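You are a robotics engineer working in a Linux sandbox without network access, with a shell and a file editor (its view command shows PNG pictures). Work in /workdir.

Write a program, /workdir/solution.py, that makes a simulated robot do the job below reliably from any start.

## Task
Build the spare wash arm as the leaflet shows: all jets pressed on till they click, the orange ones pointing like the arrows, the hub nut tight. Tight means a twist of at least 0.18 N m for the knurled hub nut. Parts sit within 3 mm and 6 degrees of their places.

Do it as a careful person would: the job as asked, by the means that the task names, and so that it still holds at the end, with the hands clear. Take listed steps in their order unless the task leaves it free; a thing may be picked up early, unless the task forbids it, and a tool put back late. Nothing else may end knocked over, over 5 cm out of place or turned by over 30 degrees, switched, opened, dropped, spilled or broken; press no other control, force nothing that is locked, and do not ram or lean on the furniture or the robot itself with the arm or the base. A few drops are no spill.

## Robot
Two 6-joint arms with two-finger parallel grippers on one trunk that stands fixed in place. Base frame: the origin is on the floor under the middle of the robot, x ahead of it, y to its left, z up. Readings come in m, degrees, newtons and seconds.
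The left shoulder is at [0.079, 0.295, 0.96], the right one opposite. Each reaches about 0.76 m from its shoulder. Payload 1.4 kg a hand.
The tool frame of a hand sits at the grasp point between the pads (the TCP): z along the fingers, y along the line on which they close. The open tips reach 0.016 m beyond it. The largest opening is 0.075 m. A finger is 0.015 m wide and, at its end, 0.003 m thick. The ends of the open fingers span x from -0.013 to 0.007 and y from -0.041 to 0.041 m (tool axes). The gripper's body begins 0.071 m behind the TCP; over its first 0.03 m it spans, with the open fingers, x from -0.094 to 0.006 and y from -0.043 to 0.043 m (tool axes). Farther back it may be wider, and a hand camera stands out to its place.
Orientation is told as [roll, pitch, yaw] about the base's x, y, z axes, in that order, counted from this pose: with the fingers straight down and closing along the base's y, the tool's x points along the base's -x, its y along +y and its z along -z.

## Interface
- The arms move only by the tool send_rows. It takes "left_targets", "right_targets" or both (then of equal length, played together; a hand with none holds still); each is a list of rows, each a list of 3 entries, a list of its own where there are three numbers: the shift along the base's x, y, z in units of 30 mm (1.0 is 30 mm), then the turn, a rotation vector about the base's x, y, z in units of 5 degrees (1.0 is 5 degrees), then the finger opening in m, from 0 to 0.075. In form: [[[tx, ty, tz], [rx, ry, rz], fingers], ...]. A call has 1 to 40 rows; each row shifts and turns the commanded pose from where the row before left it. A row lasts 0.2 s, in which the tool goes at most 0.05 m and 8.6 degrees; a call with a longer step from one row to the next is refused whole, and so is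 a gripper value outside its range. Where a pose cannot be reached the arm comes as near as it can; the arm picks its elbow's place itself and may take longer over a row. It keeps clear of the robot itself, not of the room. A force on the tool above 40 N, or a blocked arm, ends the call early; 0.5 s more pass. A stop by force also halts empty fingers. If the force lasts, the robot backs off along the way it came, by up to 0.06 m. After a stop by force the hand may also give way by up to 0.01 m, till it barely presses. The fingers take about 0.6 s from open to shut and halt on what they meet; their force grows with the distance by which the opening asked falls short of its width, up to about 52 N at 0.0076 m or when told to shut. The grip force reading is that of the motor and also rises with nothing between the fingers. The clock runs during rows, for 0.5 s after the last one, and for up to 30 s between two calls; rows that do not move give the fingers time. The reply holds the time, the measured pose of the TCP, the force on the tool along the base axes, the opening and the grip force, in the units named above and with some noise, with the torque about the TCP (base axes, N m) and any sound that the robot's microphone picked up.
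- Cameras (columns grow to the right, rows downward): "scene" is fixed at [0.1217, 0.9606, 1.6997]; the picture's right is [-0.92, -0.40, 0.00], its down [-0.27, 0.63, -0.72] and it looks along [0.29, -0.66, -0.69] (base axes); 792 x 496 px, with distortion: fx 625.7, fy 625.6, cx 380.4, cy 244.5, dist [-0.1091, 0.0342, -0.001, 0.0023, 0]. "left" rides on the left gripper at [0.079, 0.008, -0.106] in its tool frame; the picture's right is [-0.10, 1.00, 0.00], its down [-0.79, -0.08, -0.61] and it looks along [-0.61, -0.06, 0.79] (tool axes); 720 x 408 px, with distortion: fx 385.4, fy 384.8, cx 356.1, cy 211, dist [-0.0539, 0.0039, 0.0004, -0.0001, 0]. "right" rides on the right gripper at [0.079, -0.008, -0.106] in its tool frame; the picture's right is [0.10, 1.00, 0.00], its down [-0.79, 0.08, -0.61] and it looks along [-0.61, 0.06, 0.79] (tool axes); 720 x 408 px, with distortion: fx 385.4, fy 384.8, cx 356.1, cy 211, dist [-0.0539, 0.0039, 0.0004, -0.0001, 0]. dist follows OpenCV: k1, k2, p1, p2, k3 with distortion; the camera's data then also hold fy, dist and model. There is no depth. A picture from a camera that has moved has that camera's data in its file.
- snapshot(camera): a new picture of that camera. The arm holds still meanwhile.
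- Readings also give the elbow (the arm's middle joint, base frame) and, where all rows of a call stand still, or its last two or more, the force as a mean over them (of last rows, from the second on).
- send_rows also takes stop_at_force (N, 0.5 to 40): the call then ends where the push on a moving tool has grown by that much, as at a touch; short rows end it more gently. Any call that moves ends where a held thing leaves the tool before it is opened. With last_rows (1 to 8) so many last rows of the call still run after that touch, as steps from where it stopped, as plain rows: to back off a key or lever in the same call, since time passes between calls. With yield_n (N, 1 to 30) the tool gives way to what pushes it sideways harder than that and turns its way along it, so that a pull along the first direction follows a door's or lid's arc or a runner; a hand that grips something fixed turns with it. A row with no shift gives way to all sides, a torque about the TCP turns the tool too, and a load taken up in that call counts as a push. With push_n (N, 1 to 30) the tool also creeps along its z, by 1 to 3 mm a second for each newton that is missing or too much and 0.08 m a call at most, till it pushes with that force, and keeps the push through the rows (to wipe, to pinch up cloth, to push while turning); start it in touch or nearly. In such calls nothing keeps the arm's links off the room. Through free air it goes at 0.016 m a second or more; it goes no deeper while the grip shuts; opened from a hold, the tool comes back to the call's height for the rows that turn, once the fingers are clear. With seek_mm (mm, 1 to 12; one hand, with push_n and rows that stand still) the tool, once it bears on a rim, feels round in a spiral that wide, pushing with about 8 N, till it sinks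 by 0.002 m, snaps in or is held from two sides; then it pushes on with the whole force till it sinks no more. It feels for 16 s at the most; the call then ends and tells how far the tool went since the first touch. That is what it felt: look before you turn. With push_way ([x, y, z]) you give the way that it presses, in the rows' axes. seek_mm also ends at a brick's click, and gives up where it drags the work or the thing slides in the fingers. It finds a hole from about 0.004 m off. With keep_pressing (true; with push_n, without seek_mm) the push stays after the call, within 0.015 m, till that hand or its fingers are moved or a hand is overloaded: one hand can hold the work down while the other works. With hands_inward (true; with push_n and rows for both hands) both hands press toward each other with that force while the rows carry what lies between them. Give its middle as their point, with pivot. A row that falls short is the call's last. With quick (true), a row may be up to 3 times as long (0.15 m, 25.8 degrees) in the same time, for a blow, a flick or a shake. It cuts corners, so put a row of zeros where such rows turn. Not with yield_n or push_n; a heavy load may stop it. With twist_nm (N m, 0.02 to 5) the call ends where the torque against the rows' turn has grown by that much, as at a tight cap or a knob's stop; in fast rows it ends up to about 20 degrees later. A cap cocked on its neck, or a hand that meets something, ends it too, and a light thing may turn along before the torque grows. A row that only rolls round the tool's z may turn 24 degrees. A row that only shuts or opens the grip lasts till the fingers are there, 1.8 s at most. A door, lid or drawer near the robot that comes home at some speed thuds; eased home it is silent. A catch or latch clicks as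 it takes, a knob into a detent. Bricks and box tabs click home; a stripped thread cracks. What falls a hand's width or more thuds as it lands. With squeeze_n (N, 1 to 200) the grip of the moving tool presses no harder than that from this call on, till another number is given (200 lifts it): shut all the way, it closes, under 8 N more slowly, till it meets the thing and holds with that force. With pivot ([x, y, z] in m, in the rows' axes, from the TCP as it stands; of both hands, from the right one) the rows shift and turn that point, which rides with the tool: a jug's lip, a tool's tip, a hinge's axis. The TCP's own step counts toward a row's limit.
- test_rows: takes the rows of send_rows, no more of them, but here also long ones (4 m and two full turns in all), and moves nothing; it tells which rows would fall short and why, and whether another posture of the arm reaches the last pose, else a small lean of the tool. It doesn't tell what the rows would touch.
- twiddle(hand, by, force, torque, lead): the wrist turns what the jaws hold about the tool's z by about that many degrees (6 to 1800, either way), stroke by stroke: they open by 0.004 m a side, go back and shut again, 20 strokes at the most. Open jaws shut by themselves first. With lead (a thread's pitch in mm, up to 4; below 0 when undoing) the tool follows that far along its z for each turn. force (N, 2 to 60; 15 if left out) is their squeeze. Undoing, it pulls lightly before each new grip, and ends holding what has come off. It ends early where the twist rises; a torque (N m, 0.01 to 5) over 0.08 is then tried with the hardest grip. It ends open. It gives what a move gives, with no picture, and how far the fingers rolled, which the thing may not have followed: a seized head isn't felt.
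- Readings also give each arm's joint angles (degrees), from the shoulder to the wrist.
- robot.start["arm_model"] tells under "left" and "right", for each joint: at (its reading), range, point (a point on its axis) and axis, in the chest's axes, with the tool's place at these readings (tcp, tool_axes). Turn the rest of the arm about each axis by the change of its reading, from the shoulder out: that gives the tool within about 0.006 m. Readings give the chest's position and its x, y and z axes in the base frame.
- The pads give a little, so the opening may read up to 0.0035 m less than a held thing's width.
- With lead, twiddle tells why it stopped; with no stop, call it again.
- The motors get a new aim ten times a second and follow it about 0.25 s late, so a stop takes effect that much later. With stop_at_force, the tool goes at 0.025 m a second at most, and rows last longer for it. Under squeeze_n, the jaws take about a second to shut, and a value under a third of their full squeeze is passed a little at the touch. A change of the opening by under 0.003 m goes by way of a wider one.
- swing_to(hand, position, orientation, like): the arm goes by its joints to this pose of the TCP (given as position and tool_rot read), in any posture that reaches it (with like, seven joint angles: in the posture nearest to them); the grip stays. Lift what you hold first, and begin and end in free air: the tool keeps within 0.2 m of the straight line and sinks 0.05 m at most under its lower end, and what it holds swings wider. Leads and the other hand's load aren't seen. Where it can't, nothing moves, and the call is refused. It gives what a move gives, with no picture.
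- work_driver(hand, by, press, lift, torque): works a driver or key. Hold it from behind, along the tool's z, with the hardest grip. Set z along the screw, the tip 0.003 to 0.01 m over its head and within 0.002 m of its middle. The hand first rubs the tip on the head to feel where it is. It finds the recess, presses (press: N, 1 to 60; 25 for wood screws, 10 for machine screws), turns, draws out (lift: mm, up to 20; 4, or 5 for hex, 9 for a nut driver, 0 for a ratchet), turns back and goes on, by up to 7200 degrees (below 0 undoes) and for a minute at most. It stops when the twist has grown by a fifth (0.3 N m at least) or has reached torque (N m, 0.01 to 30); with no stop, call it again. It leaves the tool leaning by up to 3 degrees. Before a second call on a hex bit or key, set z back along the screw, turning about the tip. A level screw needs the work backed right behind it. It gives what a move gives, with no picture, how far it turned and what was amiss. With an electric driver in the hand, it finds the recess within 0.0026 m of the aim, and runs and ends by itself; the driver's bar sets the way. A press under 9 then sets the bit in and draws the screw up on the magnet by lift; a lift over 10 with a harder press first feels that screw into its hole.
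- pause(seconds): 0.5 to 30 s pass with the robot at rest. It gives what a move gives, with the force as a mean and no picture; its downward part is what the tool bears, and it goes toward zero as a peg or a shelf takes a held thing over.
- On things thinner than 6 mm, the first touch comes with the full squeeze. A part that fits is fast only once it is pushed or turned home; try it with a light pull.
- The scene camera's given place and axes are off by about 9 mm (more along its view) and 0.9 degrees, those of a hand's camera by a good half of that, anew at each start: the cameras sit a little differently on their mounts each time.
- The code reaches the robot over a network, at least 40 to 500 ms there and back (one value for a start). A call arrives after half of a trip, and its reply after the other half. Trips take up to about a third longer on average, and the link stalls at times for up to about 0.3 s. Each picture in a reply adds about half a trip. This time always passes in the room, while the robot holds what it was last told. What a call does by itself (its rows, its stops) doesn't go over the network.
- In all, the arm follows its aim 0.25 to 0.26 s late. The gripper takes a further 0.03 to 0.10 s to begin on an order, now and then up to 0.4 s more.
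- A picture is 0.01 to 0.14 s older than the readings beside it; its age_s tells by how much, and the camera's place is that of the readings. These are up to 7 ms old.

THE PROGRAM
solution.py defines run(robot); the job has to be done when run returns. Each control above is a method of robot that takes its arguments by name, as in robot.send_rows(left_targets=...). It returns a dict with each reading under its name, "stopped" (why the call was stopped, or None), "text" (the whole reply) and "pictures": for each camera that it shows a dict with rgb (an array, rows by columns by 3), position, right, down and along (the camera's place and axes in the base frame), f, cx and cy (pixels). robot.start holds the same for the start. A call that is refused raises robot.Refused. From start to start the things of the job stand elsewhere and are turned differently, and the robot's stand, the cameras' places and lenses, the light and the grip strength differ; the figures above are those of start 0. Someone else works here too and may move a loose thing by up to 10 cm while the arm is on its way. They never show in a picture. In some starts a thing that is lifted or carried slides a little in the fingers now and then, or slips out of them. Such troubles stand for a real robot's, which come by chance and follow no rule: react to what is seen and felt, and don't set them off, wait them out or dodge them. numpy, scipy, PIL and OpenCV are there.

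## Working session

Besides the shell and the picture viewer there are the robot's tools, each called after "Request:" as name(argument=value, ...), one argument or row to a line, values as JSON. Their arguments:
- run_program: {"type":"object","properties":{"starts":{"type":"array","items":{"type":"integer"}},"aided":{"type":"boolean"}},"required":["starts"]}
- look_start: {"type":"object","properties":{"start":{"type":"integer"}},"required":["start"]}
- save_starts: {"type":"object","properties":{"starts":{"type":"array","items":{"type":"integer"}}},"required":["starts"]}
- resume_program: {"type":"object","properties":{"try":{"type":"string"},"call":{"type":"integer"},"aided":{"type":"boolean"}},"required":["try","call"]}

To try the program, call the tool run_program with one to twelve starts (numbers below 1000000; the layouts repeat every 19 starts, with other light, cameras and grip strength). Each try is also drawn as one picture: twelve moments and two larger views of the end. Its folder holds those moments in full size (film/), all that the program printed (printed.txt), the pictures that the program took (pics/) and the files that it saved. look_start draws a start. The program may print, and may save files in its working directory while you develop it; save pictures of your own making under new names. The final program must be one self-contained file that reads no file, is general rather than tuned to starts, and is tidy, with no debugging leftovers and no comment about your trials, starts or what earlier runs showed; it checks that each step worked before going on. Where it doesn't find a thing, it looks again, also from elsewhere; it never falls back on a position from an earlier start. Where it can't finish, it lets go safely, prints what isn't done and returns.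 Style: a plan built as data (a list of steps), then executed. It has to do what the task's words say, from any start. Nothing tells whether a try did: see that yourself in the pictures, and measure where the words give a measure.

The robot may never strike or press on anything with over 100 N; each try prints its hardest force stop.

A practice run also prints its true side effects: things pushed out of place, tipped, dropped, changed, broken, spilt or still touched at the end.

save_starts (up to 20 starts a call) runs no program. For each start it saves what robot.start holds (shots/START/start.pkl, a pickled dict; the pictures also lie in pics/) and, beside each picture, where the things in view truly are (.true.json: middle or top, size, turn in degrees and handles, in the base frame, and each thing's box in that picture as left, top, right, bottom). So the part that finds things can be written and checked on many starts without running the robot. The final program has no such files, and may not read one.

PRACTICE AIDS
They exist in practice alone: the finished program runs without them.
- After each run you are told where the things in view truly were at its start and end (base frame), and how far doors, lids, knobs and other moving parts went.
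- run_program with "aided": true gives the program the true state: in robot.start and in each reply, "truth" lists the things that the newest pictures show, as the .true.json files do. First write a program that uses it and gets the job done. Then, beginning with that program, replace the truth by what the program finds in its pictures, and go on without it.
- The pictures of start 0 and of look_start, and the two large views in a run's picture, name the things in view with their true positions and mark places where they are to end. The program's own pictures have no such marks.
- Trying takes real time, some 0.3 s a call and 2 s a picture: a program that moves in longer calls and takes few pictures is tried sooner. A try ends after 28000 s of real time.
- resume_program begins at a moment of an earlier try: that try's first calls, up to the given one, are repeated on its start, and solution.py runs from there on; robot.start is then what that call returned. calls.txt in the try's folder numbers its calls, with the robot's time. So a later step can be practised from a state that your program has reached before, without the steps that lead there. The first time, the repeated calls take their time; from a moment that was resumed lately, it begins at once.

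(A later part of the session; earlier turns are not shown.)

```bash
cd /workdir/dev; wc -l p*.py; cat p9_skills.py
```

```text
    88 p1_base.py
   270 p2_edges.py
   171 p3_shapes.py
    42 p3_shapes0.py
    79 p4_arm.py
    94 p5_belief.py
   185 p6_hand.py
   153 p6a_parts.py
   211 p7_bench.py
   127 p8_ways.py
   234 p8a_choices.py
   624 p9_skills.py
    55 p9a_main.py
  2333 total


# ---------------------------------------------------------------- going places and looking round

# Points to look at, in the board's axes for the right hand: a first round, and one for what that has missed.
FIRST_ROUND = [(0.14, -0.13), (0.1, 0.01), (0.3, 0.01), (0.34, -0.13)]
SECOND_ROUND = [(0.0, -0.1), (0.0, 0.07), (0.2, 0.1), (0.43, 0.03), (0.43, -0.12), (0.22, -0.08)]
OVERVIEWS = [((0.38, 0.14, 1.0), -0.25, 0.1), ((0.48, 0.08, 1.0), -0.3, 0.35), ((0.34, 0.2, 1.02), 0.0, 0.0)]
ASLANT = circle(0.7, 24)[0] - UP


def go(bench, hand, goal):
    if "board" in bench.found:
        hand.follow(route(hand, room_on(bench), goal))
    else:
        hand.follow(swing(hand, hand.tool, goal))


def park(bench, hand):
    if not hand.parked:
        go(bench, hand, pose((0.27, hand.sign * 0.36, 0.98), tool_axes(0, 0)))
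        hand.parked = True


def travel(bench, hand, goal):
    """Takes a hand to a pose, with the other one out of its way."""
    for other in bench.hands:
        if other is not hand:
            park(bench, other)
    go(bench, hand, goal)


def overview_pose(hand, position, yaw, tilt):
    return pose(np.multiply(position, (1, hand.sign, 1)), tool_axes(hand.sign * yaw, tilt))


def find_work(bench, hand):
    """Looks from above till the board and the wash arm are made out."""
    for view in OVERVIEWS:
        travel(bench, hand, overview_pose(hand, *view))
        picture = bench.look(hand)
        if {"board", "wash"} <= picture.made_out:
            return bench.take_stock(picture)
        if "board" in picture.made_out:
            bench.found.discard("wash")
    raise Trouble("the board and the wash arm were not made out")


def look_at(bench, hand, point, on_deck=False):
    travel(bench, hand, view_pose(hand, point, 0.33, bench.board[2, 3] + 0.12))
    picture = bench.look(hand)
    bench.take_stock(picture, on_deck)
    return picture


def survey(bench, hand):
    """Measures a hand's camera and joints, and notes the parts on its side."""
    fits = []
    for view in OVERVIEWS:
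        travel(bench, hand, overview_pose(hand, *view))
        fits.append(hand.find_fingers())
        if fits[-1].support > 0.8:
            break
    hand.mount = inv(max(fits, key=lambda fit: fit.support).place)
    find_work(bench, hand)
    for along, across in FIRST_ROUND:
        look_at(bench, hand, apply(bench.board, (-hand.sign * along, across, 0)))


def look_for(bench, kind):
    """Looks round, nearest first, till all parts of a kind are noted."""
    for on_deck, views in enumerate((FIRST_ROUND, SECOND_ROUND + FIRST_ROUND)):
        for hand in sorted(bench.hands, key=lambda hand: hand.parked):
            points = [apply(bench.board, (-hand.sign * along, across, 0)) for along, across in views]
            for point in sorted(points, key=lambda point, start=hand.tool[:3, 3]: np.linalg.norm(point - start)):
                if len(bench.parts(kind)) >= max(bench.wanted(kind) - bench.missing[kind], 1):
                    return
                look_at(bench, hand, point, on_deck)
    bench.missing[kind] = bench.wanted(kind) - len(bench.parts(kind))
    if not bench.parts(kind):
        uncover(bench)
        raise Trouble(f"no {kind.name} was found")


# ---------------------------------------------------------------- picking up and setting down

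def aim_again(bench, hand, part, goal):
    """A closer look at the part that is to be picked up; gives it, and the grasp moved along with it."""
    picture = bench.look(hand)
    seen = make_out_again(picture, part, bench.height_at)
    bench.forget(part)
    if seen:
        bench.note(seen)
        step = gap(part.place, seen.place)
        if np.linalg.norm(step[:3]) < 0.012 and np.linalg.norm(step[3:6 if part.kind is DRIVE_JET else 5]) < 0.3 and seen.stance == part.stance:
            turn = wrap(heading_of(seen.place) - heading_of(part.place)) if part.kind is DRIVE_JET or part.stance == "lying" else 0
            return seen, flat_pose(*middle_of(part.kind, seen.place), turn) @ shifted(goal, -middle_of(part.kind, part.place))
    bench.take_stock(picture)
    raise Trouble(f"the {part.kind.name} does not lie as noted")


def settle(hand, goal, tolerance, free=True):
    """Brings the fingertips to their goal; tells how far off they are at last."""
    for tries in range(5):
        error = np.linalg.norm((apply(hand.tool, UP * TIP) - apply(goal, UP * TIP)) @ goal[:3, :3] * (1, 0.6, 1))
        if error < tolerance or tries == 4:
            return error
        hand.trim(goal, UP * TIP, (1, 1, 1, 0.02, 0.02, 0.02), free)


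def back_off(hand, height):
    hand.line(raised(hand, hand.tool, hand.tool[2, 3] + height))


def pick(bench, move, part):
    hand, kind, goal = move.hand, part.kind, move.tool
    hand.opening = move.opening
    hand.tried.append(goal)
    travel(bench, hand, backed_off(goal))
    part, goal = aim_again(bench, hand, part, goal)
    hand.line(shifted(goal, UP * 0.025))
    part, goal = aim_again(bench, hand, part, goal)
    hand.line(goal, 0.008)
    if settle(hand, goal, 0.0015) > 0.004:
        raise Trouble(f"the fingers did not get down to the {kind.name}")
    if kind.height < 0.01 and hand.tool[2, 3] > goal[2, 3] - 0.0005:
        hand.lean_on(0.003)
    held = inv(hand.tool) @ part.place
    hand.grip(0.0)
    if not 2 * kind.radius - 0.005 < hand.width < move.opening - 0.009:
        hand.grip(move.opening)
        raise Trouble(f"the fingers missed the {kind.name}")
    held = shifted(held, -middle_of(kind, held) * (0, 1, 0))
    hand.load = Load(kind, held, held)
    for each in bench.hands:
        each.snaps, each.tried = 0, []
    bench.forget(part)
    back_off(hand, 0.03)


def let_go(hand):
    hand.relax()
    hand.load = None
    hand.grip(min(hand.width + 0.014, WIDEST))


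def approach_rest(bench, hand, axes, spot):
    """Carries a part toward a spot, or another one if that is no longer free; gives the axes, and the spot in the board's axes."""
    kind = hand.load.kind
    for _ in range(3):
        local = apply(inv(bench.board), spot)
        travel(bench, hand, backed_off(rest_pose(kind, hand.load.place, axes, spot)))
        bench.take_stock(bench.look(hand))
        if space_round(kind, apply(bench.board, local[None]), room_on(bench).posts)[0] > 0.01:
            return axes, local
        axes, spot = nearest_rest(bench, hand)
    raise Trouble("no free spot was found")


def set_down(bench, hand, axes, spot):
    kind = hand.load.kind
    axes, spot = approach_rest(bench, hand, axes, spot)

    def goal():
        tool = rest_pose(kind, hand.load.place, axes, apply(bench.board, spot))
        return shifted(tool, UP * max(-room_on(bench).clearance(tool[None], hand_points(hand.width))[0][0], 0))

    travel(bench, hand, shifted(goal(), UP * 0.025))
    bench.look(hand)
    hand.line(goal(), 0.008)
    if hand.tool[2, 3] > goal()[2, 3] + 0.001:
        hand.lean_on(0.004)
    middle = middle_of(kind, hand.tool @ hand.load.place)
    let_go(hand)
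    start = hand.tool
    hand.follow(between(start, shifted(start, UP * 0.025), (0.3, 0.6, 1)) + between(shifted(start, UP * 0.025), backed_off(start), (0.3, 0.6, 1)))
    picture = bench.look(hand)
    seen = make_out(picture, kind, middle, bench.height_at)
    if seen:
        bench.note(seen)
    else:
        bench.take_stock(picture)


def look_closely(bench, part):
    """Looks at a loose part from near by. From above, a jet's lean hardly shows and a round one's ends look alike."""
    middle, axis = middle_of(part.kind, part.place), part.place[:3, 2]
    if part.kind is ROUND_JET and part.stance == "lying":
        ways = axis - UP, -axis - UP
    elif (part.stance == "leaning" and not part.kind.bore) or bench.retries % 3 == 2:
        ways = ASLANT
    else:
        ways = (-UP,)
    hand = bench.nearest_hand(middle)
    travel(bench, hand, view_pose(hand, middle, 0.28, bench.board[2, 3] + 0.09, ways))
    picture = bench.look(hand)
    seen = make_out_again(picture, part, bench.height_at)
    bench.forget(part)
    if not seen:
        bench.take_stock(picture)
        raise Trouble(f"the {part.kind.name} does not lie as noted")
    bench.note(seen)
    return seen


def carry_over(bench, part, move):
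    pick(bench, move, part)
    set_down(bench, move.hand, move.end_axes, move.spot)


def make_room(bench, part):
    """Moves a loose neighbour, or else the wash arm, away from a part that cannot be grasped."""
    for other in bench.parts():
        if 0.012 < np.linalg.norm(other.place[:3, 3] - part.place[:3, 3]) < 0.065:
            move = relay_move(bench, other, bench.wash @ seat_for(bench, other.kind, 0, DECK), [(*part.place[:2, 3], 0.05, 0)])
            if move:
                return carry_over(bench, other, move)
    along, across, _ = apply(inv(bench.wash), part.place[:3, 3])
    if abs(along) > 0.23 or abs(across) > blade_width(min(abs(along), 0.2)) + 0.045:
        raise Trouble(f"the {part.kind.name} cannot be reached")
    slide_wash(bench, bench.wash @ pose((0, -0.03 * np.sign(across), 0)))


def relay(bench, part, seat, reserved=()):
    """Sets a loose part down where it is easier to take to its seat, or does what has to come before that."""
    if part.stance != "flat" or part.score < 0.8 or bench.retries:
        noted, part = part, look_closely(bench, part)
        if part.stance == "flat" != noted.stance:
            return
    move = relay_move(bench, part, seat, reserved)
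    if move:
        carry_over(bench, part, move)
    else:
        make_room(bench, part)


def uncover(bench):
    """Moves a leaning ring away, since it may lie on another part."""
    rings = [part for part in bench.parts() if part.kind.bore and part.stance == "leaning"]
    if rings:
        ring = max(rings, key=lambda part: lean_of(part.place))
        relay(bench, ring, bench.wash @ seat_for(bench, ring.kind, 0, DECK))


def recover(bench):
    """After a trouble: frees the hands, with no part left in them."""
    for hand in bench.hands:
        if not hand.parked and "board" in bench.found:
            hand.relax()
            if hand.opening == 0 and (not hand.load or hand.snaps):
                let_go(hand)
            room = room_on(bench)
            if np.minimum(*room.clearance(hand.tool[None], hand_points(hand.width, hand.load)))[0] < 0.02:
                back_off(hand, 0.055)
    for hand in sorted(bench.hands, key=lambda hand: hand.parked):
        if "board" in bench.found and "wash" not in bench.found:
            find_work(bench, hand)
        if hand.load:
            set_down(bench, hand, *nearest_rest(bench, hand))


# ---------------------------------------------------------------- drawing the wash arm near

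HUB = Kind("hub", HUB_RADIUS, 0.016, 0.0, 0.0, "grey")


def take_hold(bench, kind, place, stations=()):
    """Closes a hand round something on the wash arm, in a way that also works at the stations; gives that hand."""
    moves = []
    for hand in bench.hands:
        tables = [grasp_table(hand, room_on(bench, wash=wash), kind, wash @ place) for wash in (bench.wash, *stations)]
        cost = sum(table.cost for table in tables) + nozzle_cost(kind)
        best = best_of(cost)
        moves.append((cost[best], hand, inv(bench.wash) @ tables[0].tools[best], tables[0].openings[best]))
    cost, hand, grasp, opening = min(moves, key=lambda move: move[0])
    if cost > NEVER:
        raise Trouble(f"the {kind.name} cannot be reached")
    hand.opening = opening
    travel(bench, hand, backed_off(bench.wash @ grasp))
    bench.watch(hand)
    hand.line(shifted(bench.wash @ grasp, UP * 0.025))
    bench.watch(hand)
    hand.line(bench.wash @ grasp, 0.008)
    settle(hand, bench.wash @ grasp, 0.0015)
    held = inv(hand.tool) @ bench.wash @ place
    hand.grip(0.0)
    bench.belief.loosen("wash", 0.001, 0.5)
    if abs(hand.width - 2 * kind.radius) > 0.005:
        raise Trouble(f"the fingers missed the {kind.name}")
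    return hand, shifted(held, -middle_of(kind, held) * (0, 1, 0))


def slide_wash(bench, station):
    """Takes the wash arm by its hub, or by the nut on it, and slides it to a station."""
    stack = [seat[2, 3] + kind.height for kind, seat in bench.mounted if kind.bore]
    kind, handle = (HUB, pose(UP * max([0.034] + stack))) if bench.wanted(NUT) else bench.mounted[-1]
    hand, held = take_hold(bench, kind, handle, [station])
    try:
        hand.line(station @ handle @ inv(held), 0.006, free=False)
    finally:
        now = hand.tool @ held @ inv(handle)
        bench.belief.put("wash", now[0, 3], now[1, 3], yaw_of(now))
        bench.belief.loosen("wash", 0.003, 2)
    let_go(hand)
    back_off(hand, 0.045)
    bench.watch(hand)


def draw_near(bench, points, tilt, spare):
    """Slides the wash arm till these points of it are in reach with the fingers leaned by tilt, or spare more."""
    station = None
    for _ in range(14):
        if within_reach(bench, bench.wash[None], points, tilt + spare, 0)[0] and abs(np.sin(yaw_of(inv(bench.board) @ bench.wash))) < 0.4:
            return
        for kind in filter(bench.wanted, STOCK):
            look_for(bench, kind)
        station = best_station(bench, points, tilt) if station is None else station
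        in_the_way = blockers(bench, station)
        if in_the_way:
            part = min(in_the_way, key=lambda part: part.place[0, 3])
            along = 0 if part.kind.bore else 0.12 * np.sign(apply(inv(station), part.place[:3, 3])[0])
            relay(bench, part, station @ seat_for(bench, part.kind, along, DECK), lane_to(bench, station))
        else:
            slide_wash(bench, station)
            station = None
    raise Trouble("the wash arm could not be brought within reach")


def reach_pegs(bench, spare_degrees=5):
    free = [along for along in INNER_PEGS + OUTER_PEGS if all(seat[0, 3] != along for _, seat in bench.mounted)]
    draw_near(bench, [(along, 0, 0.05) for along in free], np.radians(25), np.radians(spare_degrees))


def reach_hub(bench, spare_degrees=0):
    draw_near(bench, [(0, 0, 0.065)], 0.0, np.radians(spare_degrees))


def keep_in_reach(bench, kind):
    """Draws the wash arm near again if it has come to lie too far off for a kind of part."""
    if kind.bore:
        reach_hub(bench, spare_degrees=25)
    else:
        reach_pegs(bench, spare_degrees=10)


# ---------------------------------------------------------------- fitting the parts

# Where to aim beside the seat, in the tool's axes, each time that a centred part has met the rim.
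FEELERS = np.array([(0, 0, 0), (0, 0, 0), (1.5, 0, 0), (-1.5, 0, 0), (0, 1.5, 0), (0, -1.5, 0)]) / 1000
CENTRING = (1, 1, 0.3, 0.02, 0.02, 0.005)
ENTERED = 0.005


def seat_for(bench, kind, along, height):
    return flat_pose(along, 0, height, arrow_heading(along, bench.sense) if kind is DRIVE_JET else 0)


def rim_over(kind, seat):
    """How high the top of the peg or the hub stands over a seat."""
    return (HUB_TOP if kind.bore else PEG_TOP) - seat[2, 3]


class Fitting:
    """A held part on its way down a peg or the hub."""

    def __init__(self, bench, hand, seat, yaw):
        self.bench, self.hand, self.seat, self.yaw, self.kind = bench, hand, seat, yaw, hand.load.kind
        self.rim, self.aside = rim_over(self.kind, seat), np.zeros(3)

    def target(self, height=0.0):
        return shifted(self.bench.wash @ self.seat, self.aside + UP * height)

    def goal(self, height):
        target, back = self.target(height), inv(self.hand.load.place)
        spin = 0 if self.kind is DRIVE_JET else self.yaw - tool_yaw(target @ back)
        return target @ flat_pose(0, 0, 0, spin) @ back

    def offset(self):
        """The step from the seat to the held part."""
        return gap(self.target(), self.hand.tool @ self.hand.load.place)

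    def entered(self):
        return self.offset()[2] < self.rim - ENTERED or self.bench.clicked

    def centred(self):
        return np.hypot(*self.offset()[:2]) < (0.002 if self.kind.bore else 0.0015)

    def look(self):
        if "load" not in self.bench.watch(self.hand).made_out:
            raise Trouble(f"the {self.kind.name} was not made out in the fingers")

    def step_to(self, height, free=True):
        weights = CENTRING[:5] + (0.03,) if self.kind is DRIVE_JET else CENTRING
        self.hand.trim(self.goal(height), self.hand.load.place[:3, 3], weights, free)

    def line_up(self, free):
        self.hand.line(self.goal(self.rim + 0.014), 0.008, free)
        self.look()
        for height in (0.009, 0.005):
            self.step_to(self.rim + height)
        self.look()
        for _ in range(5):
            offset = self.offset()
            if np.hypot(*offset[:2]) < 0.001 and (self.kind is not DRIVE_JET or abs(offset[5]) < np.radians(1.5)):
                break
            self.step_to(self.rim + 0.004)

    def sink(self):
        """Lowers the part from just over the rim, and leans on it only while it is centred."""
        for _ in range(3):
            self.step_to(self.rim - ENTERED, free=False)
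            for _ in range(5):
                if self.entered() or not self.centred() or self.hand.push > 7:
                    break
                self.hand.lean_on(0.004)
            if self.entered() or self.centred():
                return

    def enter(self):
        """Gets the part over the rim of its peg or the hub."""
        travel(self.bench, self.hand, self.goal(self.rim + 0.03))
        self.look()
        tips = apply(inv(self.hand.load.place), FINGER_PAD[:2])[:, 2].min()
        if tips < (-0.003 if self.kind.bore else 0.0) or max(shortfall(self.hand, self.goal(h)) for h in (0, self.rim + 0.014)) > 0.05:
            raise Trouble(f"the {self.kind.name} sits badly in the fingers")
        felt = 0
        for number in range(len(FEELERS) + 2):
            self.aside = self.hand.tool[:3, :3] @ FEELERS[felt % len(FEELERS)] * (1, 1, 0)
            self.line_up(free=number == 0)
            self.sink()
            self.bench.belief.loosen("wash", 0.001, 0.5)
            if self.entered():
                return
            felt += self.centred()
        raise Trouble(f"the {self.kind.name} did not go on")

    def press(self, done, most):
        """Presses in small steps till done, with no more than so many newtons."""
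        for _ in range(14):
            if done() or self.hand.push > most:
                break
            self.hand.lean_on(0.005)
        return done()

    def click_home(self):
        self.press(lambda: self.bench.clicked and self.hand.push > 8, 22 if self.bench.retries else 14)
        if not self.bench.clicked and self.offset()[2] > 0.002:
            raise Trouble(f"the {self.kind.name} did not go down")

    def slide_home(self):
        """Slides a ring down the hub; where it catches, eases off and centres it again."""
        low = self.rim - ENTERED if self.kind is NUT else 0.002
        for _ in range(3):
            if self.kind is not NUT:
                self.hand.line(self.goal(0), 0.006, free=False)
            if self.press(lambda: self.offset()[2] < low and self.hand.push > 4, 14):
                return
            self.hand.relax()
            height = self.offset()[2] + 0.003
            self.look()
            for _ in range(2):
                self.step_to(height, free=False)
        raise Trouble(f"the {self.kind.name} stuck on the hub")


def fetch(bench, kind, seat):
    """Gets a part into a hand so that it can go on its seat."""
    for _ in range(5):
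        look_for(bench, kind)
        part = min(bench.parts(kind), key=lambda part: apply(inv(bench.wash), part.place[:3, 3])[0])
        move = direct_move(bench, part, bench.wash @ seat)
        if move.cost < NEVER:
            pick(bench, move, part)
            return Fitting(bench, move.hand, seat, tool_yaw(move.end_axes))
        relay(bench, part, bench.wash @ seat)
    raise Trouble(f"the {kind.name} could not be brought within reach")


def part_on(bench, kind, seat):
    """Looks at a peg or the hub from aslant; gives the place of the part that is on it, or None."""
    point = apply(bench.wash, seat[:3, 3])
    hand = bench.nearest_hand(point)
    travel(bench, hand, view_pose(hand, point, 0.25, bench.board[2, 3] + 0.11, ASLANT))
    picture = bench.watch(hand)
    for share, looseness in ((0, 1), (0.4, 1), (0.8, 1), (1, 3)):
        higher = shifted(seat, UP * share * rim_over(kind, seat))
        step = bench.inspect(picture, kind, higher, looseness)
        if step is not None:
            return higher @ nudge(step)
    return None


def is_down(kind, seat, place):
    """Whether a part has gone as far down its peg or the hub as it should by pressing."""
    allowed = rim_over(kind, seat) - ENTERED + 0.002 if kind is NUT else 0.003 if kind.bore else 0.0015
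    return place is not None and place[2, 3] - seat[2, 3] < allowed


def put_on(bench, kind, seat, left):
    """Takes a part, loose or left on its peg or the hub, and presses it down; gives its place as then seen, or None."""
    if left is None:
        keep_in_reach(bench, kind)
        fitting = fetch(bench, kind, seat)
    else:
        hand, held = take_hold(bench, kind, left)
        hand.load = Load(kind, held, held)
        fitting = Fitting(bench, hand, seat, tool_yaw(hand.tool))
    if left is None or not fitting.entered():
        fitting.enter()
    if kind.bore:
        fitting.slide_home()
    else:
        fitting.click_home()
    felt = shifted(seat, UP * fitting.offset()[2] * (kind is NUT))
    let_go(fitting.hand)
    bench.belief.loosen("wash", 0.0015, 0.7)
    bench.mounted.append((kind, felt))
    try:
        back_off(fitting.hand, 0.055 if kind.bore else 0.04)
        step = bench.inspect(bench.watch(fitting.hand), kind, felt)
    finally:
        bench.mounted.pop()
    return None if step is None else felt @ nudge(step)


def fit_part(bench, kind, along, height):
    """Puts a part on its seat and makes sure that it is there."""
    seat = seat_for(bench, kind, along, height)
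    place = before = part_on(bench, kind, seat) if bench.retries else None
    if not (is_down(kind, seat, before) if kind.bore else bench.clicked):
        place = put_on(bench, kind, seat, before)
    if kind.bore and not is_down(kind, seat, place):
        raise Trouble(f"the {kind.name} does not sit on its place")
    if not kind.bore and not bench.clicked:
        if bench.retries < 3 or not (is_down(kind, seat, before) and is_down(kind, seat, place)):
            raise Trouble(f"the {kind.name} did not click")
        print(f"  the {kind.name} is down and has been pressed again, but no click was heard")
    bench.mounted.append((kind, shifted(seat, UP * (place[2, 3] - height)) if kind is NUT else seat))
    for hand in bench.hands:
        hand.snaps = 0


# ---------------------------------------------------------------- tightening the nut

# N m as read: what is aimed at, and what is still above the task's 0.18 with the wrist's own friction taken off.
FIRM, ENOUGH = 0.42, 0.32
STROKE = 170


def measure_nut(bench, hand):
    """Looks at the nut between the open fingers and notes its height on the hub."""
    kind, seat = bench.mounted[-1]
    step = bench.inspect(bench.watch(hand), kind, seat)
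    if step is None:
        raise Trouble("the nut is not seen on the hub")
    bench.mounted[-1] = kind, shifted(seat, UP * step[2])
    return seat[2, 3] + step[2]


def wind_up(hand, room_left):
    """Turns on in small steps till the twist is firm or rises no more; gives the highest twist that lasted."""
    start, twists = hand.tool, [0.0, 0.0]
    hand.wring(start, 0, np.linspace(4, 20, 5))
    for angle in np.arange(1.5, min(room_left, 30), 1.5):
        hand.wring(start, [angle], 20)
        twists.append(hand.twist)
        levelled = angle > 14 and np.mean(twists[-4:]) < np.mean(twists[-8:-4]) + 0.01
        if min(twists[-2:]) > FIRM or twists[-1] > 1.5 * FIRM or levelled:
            break
    return np.minimum(twists[1:], twists[:-1]).max()


def stroke(hand, nearly_down):
    """Turns the held nut on by a stroke, or back where it binds too early; gives the twist reached."""
    start = hand.tool
    hand.wring(start, 0, np.linspace(3, 15, 5))
    if hand.wring(start, np.linspace(0, STROKE, 58 if nearly_down else 35)[1:], 15, twist_nm=0.15):
        return 0.0
    turned = np.degrees(gap(start, hand.tool)[5])
    if nearly_down:
        return wind_up(hand, STROKE + 20 - turned)
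    hand.wring(start, np.arange(turned, -20, -5), 8, twist_nm=0.5)
    return 0.0


def tighten(bench, height):
    """Screws the nut down stroke by stroke, pressing on it so that the wash arm stays put."""
    reach_hub(bench)
    hand = bench.nearest_hand(bench.wash[:3, 3])

    def goal():
        towards = bench.wash[:3, 3] - hand.linkage.foot
        return pose(apply(bench.wash, (0, 0, height + 0.005 + TIP)), tool_axes(np.arctan2(towards[1], towards[0]) + np.radians(STROKE / 2), 0))

    hand.opening = 2 * NUT.radius + 0.014
    travel(bench, hand, raised(hand, goal(), goal()[2, 3] + 0.03))
    heights = []
    for _ in range(14):
        heights.append(measure_nut(bench, hand))
        if len(heights) > 5 and heights[-1] > heights[-6] - 0.001:
            break
        hand.line(goal(), 0.008)
        settle(hand, goal(), 0.0012)
        hand.grip(0.0)
        if abs(hand.width - 2 * NUT.radius) > 0.004:
            raise Trouble("the fingers missed the nut")
        twist = stroke(hand, heights[-1] < height + 0.005)
        let_go(hand)
        bench.belief.loosen("wash", 0.002, 6 if twist else 2)
        if twist > ENOUGH:
            back_off(hand, 0.04)
            if measure_nut(bench, hand) > height + 0.003:
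                raise Trouble("the nut jams before it is down")
            print(f"The hub nut holds {twist:.2f} N m.")
            return
        hand.line(goal())
    raise Trouble("the nut does not get tight")


def clear_hands(bench):
    for hand in bench.hands:
        if hand.load:
            set_down(bench, hand, *nearest_rest(bench, hand))
        park(bench, hand)
```

```bash
cd /workdir/dev; cat p6a_parts.py p7_bench.py; cat t64.py
```

```text
# ---------------------------------------------------------------- finding loose parts

# The ranges of log(red / green), log(blue / green) and log(green) within which a colour may be a part's.
SHADES = {
    "blue": ((-2, -0.15), (0.17, 2), (0, 6)), "orange": ((0.15, 1.4), (-3, -0.5), (3.3, 6)),
    "red": ((0.4, 3), (-0.75, 0.3), (0, 6)), "yellow": ((-0.15, 0.42), (-3, -0.4), (3.8, 6)),
    "white": ((-0.15, 0.12), (-0.16, 0.15), (4.95, 6)), "black": ((-0.3, 0.22), (-0.17, 0.3), (0, 5.15)),
}
CELL = 0.0025

Sighting = namedtuple("Sighting", "kind stance place score", defaults=(None, None, 0.0))


def has_shade(colours, tone):
    red, green, blue = np.moveaxis(np.log(np.maximum(colours, 0) + 4), -1, 0)
    return np.all([(low < value) & (value < high) for value, (low, high) in zip((red - green, blue - green, green), SHADES[tone])], axis=0)


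def blobs(view, kind):
    """The places in a top view that stand out on nearly all sides like a kind of part, the clearest first."""
    colours, shown, points = view
    radii = np.hypot(*np.mgrid[-14:15, -14:15]) * CELL

    def mean_over(inner, outer):
        kernel = ((radii >= inner) & (radii <= outer)).astype(np.float32)
        total, share = (cv2.filter2D(layer.astype(np.float32), -1, kernel / kernel.sum(), borderType=cv2.BORDER_CONSTANT)
                        for layer in (colours * shown[..., None], shown))
        return total / np.maximum(share, 0.01)[..., None], share

    def tone_of(means):
        return channels(means) @ TONES[kind.tone]

    inside, share = mean_over(kind.bore + 0.001 if kind.bore else 0, kind.radius - 0.001)
    patch, patch_share = mean_over(0, 0.004)
    tone = np.where(patch_share > 0.5, tone_of(patch), np.nan)
    around = np.sort([np.roll(tone, np.rint(step[:2] / CELL).astype(int), (0, 1)) for step in circle(kind.radius + 0.012, 12)[0]], axis=0)
    counted = np.maximum(np.sum(np.isfinite(around), axis=0) - 3, 0)
    standing_out = tone_of(inside) - np.take_along_axis(around, counted[None], axis=0)[0] > (8 if kind is COLLAR else 12)
    likely = standing_out & has_shade(inside, kind.tone) & (share > 0.7)
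    contrast = ((tone_of(inside) - tone_of(mean_over(kind.radius + 0.002, kind.radius + 0.008)[0])) * likely).astype(np.float32)
    peaks = (contrast > 6) & (contrast == cv2.dilate(contrast, (radii < kind.radius + 0.008).astype(np.uint8)))
    return points[peaks][np.argsort(-contrast[peaks])]


@lru_cache(maxsize=None)
def stances(kind):
    """The ways that a part may lie: a name, how likely it is, its doubt in degrees, and the turns to try."""
    ways = np.radians(np.arange(0, 360, 30))
    spins = turns(UP, ways if kind is DRIVE_JET else [0])
    free = 12 if kind is DRIVE_JET else 0.1
    leans = [rot(0.42 * np.array([np.cos(way), np.sin(way), 0])) for way in ways[::2]]
    result = [("flat", 1.0, (0.3, 0.3, free), list(turns(UP, np.radians(np.arange(0, 360, 10))) if kind is DRIVE_JET else spins)),
              ("leaning", 0.95, (10, 10, free), [a @ b for a in leans for b in spins])]
    if not kind.bore:
        rolls = turns(UP, np.radians([75, 180, -75] if kind is DRIVE_JET else [0]))
        result += [("lying", 0.9, (12, 8 if kind is DRIVE_JET else 1, free),
                    [a @ rot((0, np.pi / 2, 0)) @ b for a in turns(UP, ways) for b in rolls]),
                   ("upturned", 0.87, (0.3, 0.3, free), [rot((np.pi, 0, 0)) @ spin for spin in spins])]
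    return result


def half_height(kind, matrix):
    return kind.radius * np.sin(lean_of(matrix)) + kind.height / 2 * abs(matrix[2, 2])


def middle_of(kind, place):
    return apply(place, UP * kind.height / 2)


def colours_round(picture, place, radius, height, least=9):
    """The colours on a circle round a part's axis; black if too little of it is in view."""
    pixels = picture.project(apply(place, circle(radius, 16)[0] + UP * height))
    pixels = pixels[picture.shows(pixels)]
    return picture.colours(pixels) if len(pixels) >= least else np.zeros((1, 3))


def ends_agree(picture, place):
    """Whether the end of a jet that shows is the one it is taken for; None if no end shows."""
    rise = unit(inv(place)[:3, 3] - UP * ROUND_JET.height / 2)[2]
    inner, outer = (np.median(colours_round(picture, place, radius, ROUND_JET.height * (rise > 0)).max(axis=1)) for radius in (0.0038, 0.0075))
    return None if abs(rise) < 0.3 or outer < 5 else bool(inner < 0.62 * outer) == bool(rise < 0)


def looks_right(picture, kind, place, least=9):
    """How well the colours agree with a part at a place (in the camera's axes), from 0 to 1."""
    if kind.bore:
        face = colours_round(picture, place, (kind.radius + kind.bore) / 2, kind.height * (inv(place)[2, 3] > 0), least)
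        return float(has_shade(face, kind.tone).mean() > 0.6)
    if has_shade(colours_round(picture, place, 0.006, kind.height / 2, least), kind.tone).mean() < 0.35:
        return 0.0
    return {True: 1.0, None: 0.97, False: 0.8}[ends_agree(picture, place)]


def rests_right(kind, stance, place, height_at):
    """How well the ground bears a part that lies so, from 0 to 1."""
    middle = middle_of(kind, place)
    under = height_at(middle + circle(kind.radius * (1.1 if stance == "leaning" else 0.7), 12)[0])
    if stance == "leaning":
        return 1.0 if np.ptp(under) > 0.003 and lean_of(place) > 0.12 else 0.75
    level = middle[2] - half_height(kind, place)
    return 1.0 if under.max() < level + 0.003 and height_at(middle, 0.003) > level - 0.003 else 0.75


def end_for_end(place):
    """A jet's place with its ends swapped."""
    return place @ pose(UP * ROUND_JET.height, rot((np.pi, 0, 0)))


def better_sighting(picture, best, ways, point, height_at, colour_floor=0.0):
    """The sighting of a part toward a point, lying in one of these ways, that beats the best one so far; else that one."""
    kind = best.kind
    eye, view, model = picture.camera[:3, 3], inv(picture.camera), partial(part_edges, kind)
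    pixels_per_metre = picture.focal[0] / apply(view, point)[2]
    levels = np.unique(height_at(point + circle(kind.radius + 0.01, 12)[0]))
    for stance, liking, turn_doubt, matrices in ways:
        if best.score > (0.86 if len(levels) > 1 or stance == "flat" else 0.6 if stance == "leaning" else 0.72):
            continue
        for level in levels[:1] if stance == "leaning" else levels:
            middles = [eye + (point - eye) * (level + half_height(kind, matrix) - eye[2]) / (point[2] - eye[2]) for matrix in matrices]
            guesses = [view @ pose(middle - matrix[:, 2] * kind.height / 2, matrix) for middle, matrix in zip(middles, matrices)]
            slid = slide_outline(picture, model, guesses, 0.011 * pixels_per_metre, 1 if pixels_per_metre < 1700 else 2)
            for start, guess in slid[:4 if stance == "lying" else 2]:
                axes = np.kron(np.eye(2), (picture.camera @ guess)[:3, :3].T)
                covariance = axes @ spread((0.008, 0.008, 0.003 if stance == "leaning" else 0.0007), 0) @ axes.T
                fit = fit_outline(picture, model, start, guess, covariance + spread(0, turn_doubt), (5, 3, 2, 2))
                if stance == "lying" and kind is ROUND_JET and ends_agree(picture, fit.place) is False:
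                    fit = fit_outline(picture, model, end_for_end(fit.place), end_for_end(guess), covariance + spread(0, turn_doubt), (3, 2, 2))
                place, seen = picture.camera @ fit.place, fit.count / len(model(inv(fit.place)[:3, 3]))
                score = liking * fit.support * min(0.3 + seen, 1) / (1 + (fit.strain / 5) ** 4)
                if score > best.score:
                    score *= max(looks_right(picture, kind, fit.place), colour_floor) * rests_right(kind, stance, place, height_at)
                    best = max(best, Sighting(kind, stance, place, score), key=lambda sighting: sighting.score)
    return best


def make_out(picture, kind, point, height_at):
    """How a part lies that is seen toward a point; None if there is none."""
    best = better_sighting(picture, Sighting(kind), stances(kind), point, height_at)
    return best if best.score > 0.5 else None


def make_out_again(picture, part, height_at):
    """How a noted part lies in a new picture, or None. A poor view does not overrule what a better one has shown."""
    kind, middle = part.kind, middle_of(part.kind, part.place)
    as_noted = [(stance, 1.05 * liking, doubt, [part.place[:3, :3]]) for stance, liking, doubt, _ in stances(kind) if stance == part.stance]
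    same = better_sighting(picture, Sighting(kind), as_noted, middle, height_at, 0.65)
    best = better_sighting(picture, same, stances(kind), middle, height_at, 0.65)
    if same.score < 0.4:
        return best if best.score > 0.5 else None
    needed = 0.5 if best.stance == part.stance else min(part.score, 0.62 if part.stance == "flat" else 0.78)
    return best if best.score > needed else same._replace(score=max(same.score, part.score - 0.05))


# ---------------------------------------------------------------- finding the board and the wash arm

def top_view(picture, plane, xs, ys):
    """The colours on a grid in a plane, where they are in view, and each cell's place."""
    points = apply(plane, np.stack(np.meshgrid(xs, ys, 0, indexing="ij"), axis=-1)[:, :, 0])
    seen = apply(inv(picture.camera), points.reshape(-1, 3))
    pixels = picture.project(seen)
    shown = picture.shows(pixels) & (seen[:, 2] > 0.05)
    return picture.colours(pixels.reshape(points.shape[:2] + (2,))), shown.reshape(points.shape[:2]), points


def match_shape(likeness, points, corners):
    """The place and yaw at which a flat shape covers the most of a top view's likeness."""
    cell = points[1, 0, 0] - points[0, 0, 0]
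    half, found = int(np.linalg.norm(corners, axis=1).max() / cell) + 1, []
    for yaw in np.radians(np.arange(-180, 0, 3)):
        shape = np.zeros((2 * half + 1,) * 2, np.float32)
        turned = corners @ rot((0, 0, yaw))[:2, :2].T / cell + half
        cv2.fillConvexPoly(shape, np.rint(turned[:, ::-1]).astype(np.int32), 1)
        cover = cv2.filter2D(likeness.astype(np.float32), -1, shape, borderType=cv2.BORDER_CONSTANT) / shape.sum()
        _, score, _, (column, row) = cv2.minMaxLoc(cover)
        found.append((score, *points[row, column, :2], yaw))
    return max(found)


class Bench:
    """What is known of the things on the table."""

    def __init__(self, robot):
        self.belief = Belief({side: Linkage(robot.start, side) for side in ("left", "right")})
        self.hands = [Hand(robot, side, self.belief) for side in ("left", "right")]
        self.belief.mean[Belief.SLOTS["board"][2]] = TABLE_HEIGHT
        self.belief.loosen("board", 0, 0, height=0.02)
        self.found, self.arrow_votes, self.mounted, self.loose = set(), 0.0, [], []
        self.missing, self.retries = dict.fromkeys(STOCK, 0), 0

    @property
    def board(self):
        return self.belief.thing("board")[0]

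    @property
    def wash(self):
        return self.belief.thing("wash")[0]

    @property
    def sense(self):
        return 1 if self.arrow_votes >= 0 else -1

    @property
    def clicked(self):
        return any(hand.snaps for hand in self.hands)

    def nearest_hand(self, point):
        return min(self.hands, key=lambda hand: np.linalg.norm((point - hand.linkage.foot)[:2]))

    def model(self, name):
        return board_edges if name == "board" else partial(wash_edges, sense=self.sense, mounted=self.mounted)

    def fit(self, hand, picture, name):
        expected, slopes = self.belief.expect(hand.side, hand.mount, name)
        return seek_outline(picture, self.model(name), expected, slopes @ self.belief.covariance @ slopes.T + spread(0.0003, 0.05))

    def accept(self, hand, picture, name, fit):
        self.belief.learn(hand.side, hand.mount, name, fit)
        picture.camera = hand.tool @ hand.mount
        picture.made_out.add(name)

    def follow_up(self, hand, picture, name):
        """Learns from the board or the wash arm, if the picture shows it about where it should be."""
        fit = self.fit(hand, picture, name)
        if fit.support > (0.62 if fit.strain < 3 else 0.7) and fit.count > 25:
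            self.accept(hand, picture, name, fit)
        return name in picture.made_out

    def search(self, hand, picture, name):
        """Looks all over a picture for the board or the wash arm."""
        plane = pose(UP * (self.board[2, 3] + (DECK / 2 if name == "wash" else 0)))
        colours, shown, points = top_view(picture, plane, np.arange(0.15, 1.0, 0.005), np.arange(-0.65, 0.65, 0.005))
        red, green, blue = np.moveaxis(colours + 4, -1, 0)
        greenness = 2 * green / (red + blue)
        if name == "board":
            likeness, corners = np.where((greenness > 1.12) & (green > red), 1, -0.4), BOARD_CORNERS
        else:
            on_board = np.all(np.abs(apply(inv(self.board), points)[..., :2]) < BOARD_HALF, axis=-1)
            likeness, corners = np.where((greenness < 1.12) & (blue > 0.8 * red), on_board, -1), WASH_CORNERS
        score, x, y, yaw = match_shape(likeness * shown, points, corners)
        kept = self.belief.mean.copy(), self.belief.covariance.copy()
        self.belief.loosen(name, 0.02, 3)
        fits = []
        for way in (yaw, yaw + np.pi)[:2 if self.mounted else 1]:
            self.belief.put(name, x, y, way)
            fits.append((self.fit(hand, picture, name), way))
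        fit, way = max(fits, key=lambda item: item[0].support)
        if score > 0.15 and fit.support > 0.75 and fit.count > 90:
            self.belief.put(name, x, y, way)
            self.accept(hand, picture, name, fit)
            self.found.add(name)
        else:
            self.belief.mean, self.belief.covariance = kept

    def height_at(self, points, margin=0.0):
        """The height of the table, the board or the wash arm's deck under some points."""
        along, across = np.abs(apply(inv(self.wash), points)[..., :2]).T
        on_deck = (along < 0.2 + margin) & (across < blade_width(along) + margin)
        return np.where(on_deck, self.board[2, 3] + DECK, ground(self.board, points, margin))

    def parts(self, kind=None):
        """The loose parts, with their places in the base's axes."""
        return [part._replace(place=self.board @ part.place) for part in self.loose if kind in (None, part.kind)]

    def forget(self, part):
        """Drops the loose parts that are noted where this one lies."""
        middle = middle_of(part.kind, inv(self.board) @ part.place)
        self.loose = [other for other in self.loose if np.linalg.norm((middle_of(other.kind, other.place) - middle)[:2]) >
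                      0.7 * (part.kind.radius + other.kind.radius)]

    def note(self, part):
        """Notes a loose part, in place of the least sure of its kind where there would be too many."""
        self.forget(part)
        same = [other for other in self.loose if other.kind is part.kind]
        if same and len(same) >= self.wanted(part.kind):
            weakest = min(same, key=lambda other: other.score)
            if part.score < min(weakest.score, 0.7):
                return
            self.loose = [other for other in self.loose if other is not weakest]
        self.loose.append(part._replace(place=inv(self.board) @ part.place))

    def wanted(self, kind):
        return STOCK[kind] - sum(other is kind for other, _ in self.mounted)

    def take_stock(self, picture, on_deck=False):
        """Brings the list of loose parts up to date with a picture."""
        for hull in wash_hulls(self.mounted)[int(on_deck):]:
            picture.cover(apply(inv(picture.camera) @ self.wash, hull), 1)
        eye, plane = picture.camera[:3, 3], shifted(self.board, UP * 0.008)
        colours, shown, points = top_view(picture, plane, np.arange(-0.55, 0.55, CELL), np.arange(-0.25, 0.22, CELL))
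        shown &= unit(eye - points)[..., 2] > 0.6
        if not shown.any():
            return
        window = np.ix_(*(np.convolve(shown.any(axis=axis), np.ones(19), "same") > 0 for axis in (1, 0)))

        def apart(part, point):
            middle = middle_of(part.kind, part.place)
            return np.linalg.norm(eye + (middle - eye) * (point[2] - eye[2]) / (middle[2] - eye[2]) - point)

        def in_plain_view(part):
            pixels = picture.project(apply(inv(picture.camera) @ part.place, part_hull(part.kind)))
            return picture.shows(pixels, 12).all() and unit(eye - part.place[:3, 3])[2] > 0.7

        for kind in filter(self.wanted, STOCK):
            spots = blobs((colours[window], shown[window], points[window]), kind)[:STOCK[kind] + 2]
            for part in filter(in_plain_view, self.parts(kind)):
                if not any(apart(part, spot) < 0.012 for spot in spots):
                    self.forget(part)
            for spot in spots:
                near = [part for part in self.parts() if apart(part, spot) < (0.008 if part.kind is kind else part.kind.radius + 0.005)]
                surest = max([part.score for part in near], default=0)
                if surest < 0.72 and not any(part.kind.bore and not kind.bore for part in near):
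                    sighting = make_out(picture, kind, spot, self.height_at)
                    if sighting and sighting.score > surest:
                        self.note(sighting)

    def read_arrows(self, picture):
        """Adds up on which side the arrows' heads show."""
        for x in (-ARROW_X, ARROW_X):
            wings = [(x + across, -np.sign(x) * sense * 0.0032, DECK) for sense in (1, -1) for across in (-0.0048, 0.0048)]
            pixels = picture.project(apply(inv(picture.camera) @ self.wash, wings))
            if picture.shows(pixels).all():
                self.arrow_votes += channels(picture.colours(pixels)) @ TONES["orange"] @ (1, 1, -1, -1)

    def look(self, hand):
        """Takes a picture and learns from the held part, the board and the wash arm in it."""
        picture = hand.picture()
        for hull in finger_hulls(hand.width):
            picture.cover(apply(inv(hand.mount), hull))
        picture.camera, picture.made_out = hand.tool @ hand.mount, set()
        if hand.load:
            if hand.find_load(picture):
                picture.made_out.add("load")
            picture.cover(apply(inv(hand.mount) @ hand.load.place, part_hull(hand.load.kind)))
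        self.belief.loosen("wash", 0.0002, 0.06)
        for name in ("board", "wash"):
            if name in self.found:
                self.follow_up(hand, picture, name)
            elif name == "board" or "board" in self.found:
                self.search(hand, picture, name)
        if "wash" in picture.made_out:
            self.read_arrows(picture)
        return picture

    def watch(self, hand):
        """Looks where the wash arm must show."""
        picture = self.look(hand)
        if "wash" not in picture.made_out:
            self.belief.loosen("wash", 0.008, 3)
            if not self.follow_up(hand, picture, "wash"):
                self.found.discard("wash")
                raise Trouble("the wash arm is not where it was")
        return picture

    def inspect(self, picture, kind, seat, looseness=1):
        """The step from a seat to the part that is seen on it; None if there is none."""
        expected, picture = inv(picture.camera) @ self.wash @ seat, deepcopy(picture)
        if kind.bore and seat[2, 3] + kind.height < HUB_TOP:
            picture.cover(apply(expected, np.vstack([circle(HUB_RADIUS, 12)[0] + UP * z for z in (kind.height, HUB_TOP - seat[2, 3])])))
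        doubt = spread((0.0008 * looseness,) * 2 + (0.004,), (looseness ** 2,) * 2 + (8 if kind is DRIVE_JET else 0.1,))
        fit = seek_outline(picture, partial(part_edges, kind), expected, doubt)
        enough = 0.5 if looks_right(picture, kind, fit.place, 3) else 0.58
        return gap(expected, fit.place) if fit.support > enough and fit.strain < 4 else None
exec(open('/workdir/dev/load.py').read())
run_,kindname=sys.argv[1],sys.argv[2];ns=[int(a) for a in sys.argv[3:]]
kind=[k for k in STOCK if k.name.startswith(kindname)][0]
ims=[]
for r,get in looks(glob.glob(f'/workdir/runs/{run_}*')[0]):
    if not any(n-3<=r['n']<=n for n in ns) or not any(c in r['caller'] for c in('aim_again','look_closely')): continue
    b,h=get();p=b.look(h)
    part=min(b.parts(kind),key=lambda q:np.linalg.norm(p.project(apply(inv(p.camera),q.place[:3,3][None]))[0]-(356,110)))
    seen=make_out_again(p,part,b.height_at)
    f=lambda q:q and f'{q.stance} {q.score:.2f} {middle_of(kind,q.place)*1e3} lean {np.degrees(lean_of(q.place)):.0f} h{np.degrees(heading_of(q.place)):.0f} x{q.place[:3,0]}'
    T=[t for t in r['truth'] if kind.name.split()[0] in t['name']];T=min(T,key=lambda t:np.linalg.norm(np.array(t['centre'])-part.place[:3,3])) if T else None
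    print(r['n'],r['caller'][-2:],'\n   ',f(part),'\n   ',f(seen),'\n   ',T and {k:T[k] for k in('centre','yaw','tilt','size')},seen and gap(part.place,seen.place)*np.r_[[1e3]*3,[57.3]*3])
    im=draw(p,partial(part_edges,kind),inv(p.camera)@part.place,4)
    if seen: draw(p,partial(part_edges,kind),inv(p.camera)@seen.place,4,im,(0,255,0))
    c=p.project(apply(inv(p.camera),middle_of(kind,part.place)[None]))[0]*4
    im=crop(im,c,190);cv2.putText(im,str(r['n']),(5,20),0,0.7,(0,255,255),2);ims.append(im)
grid(ims,4)
```

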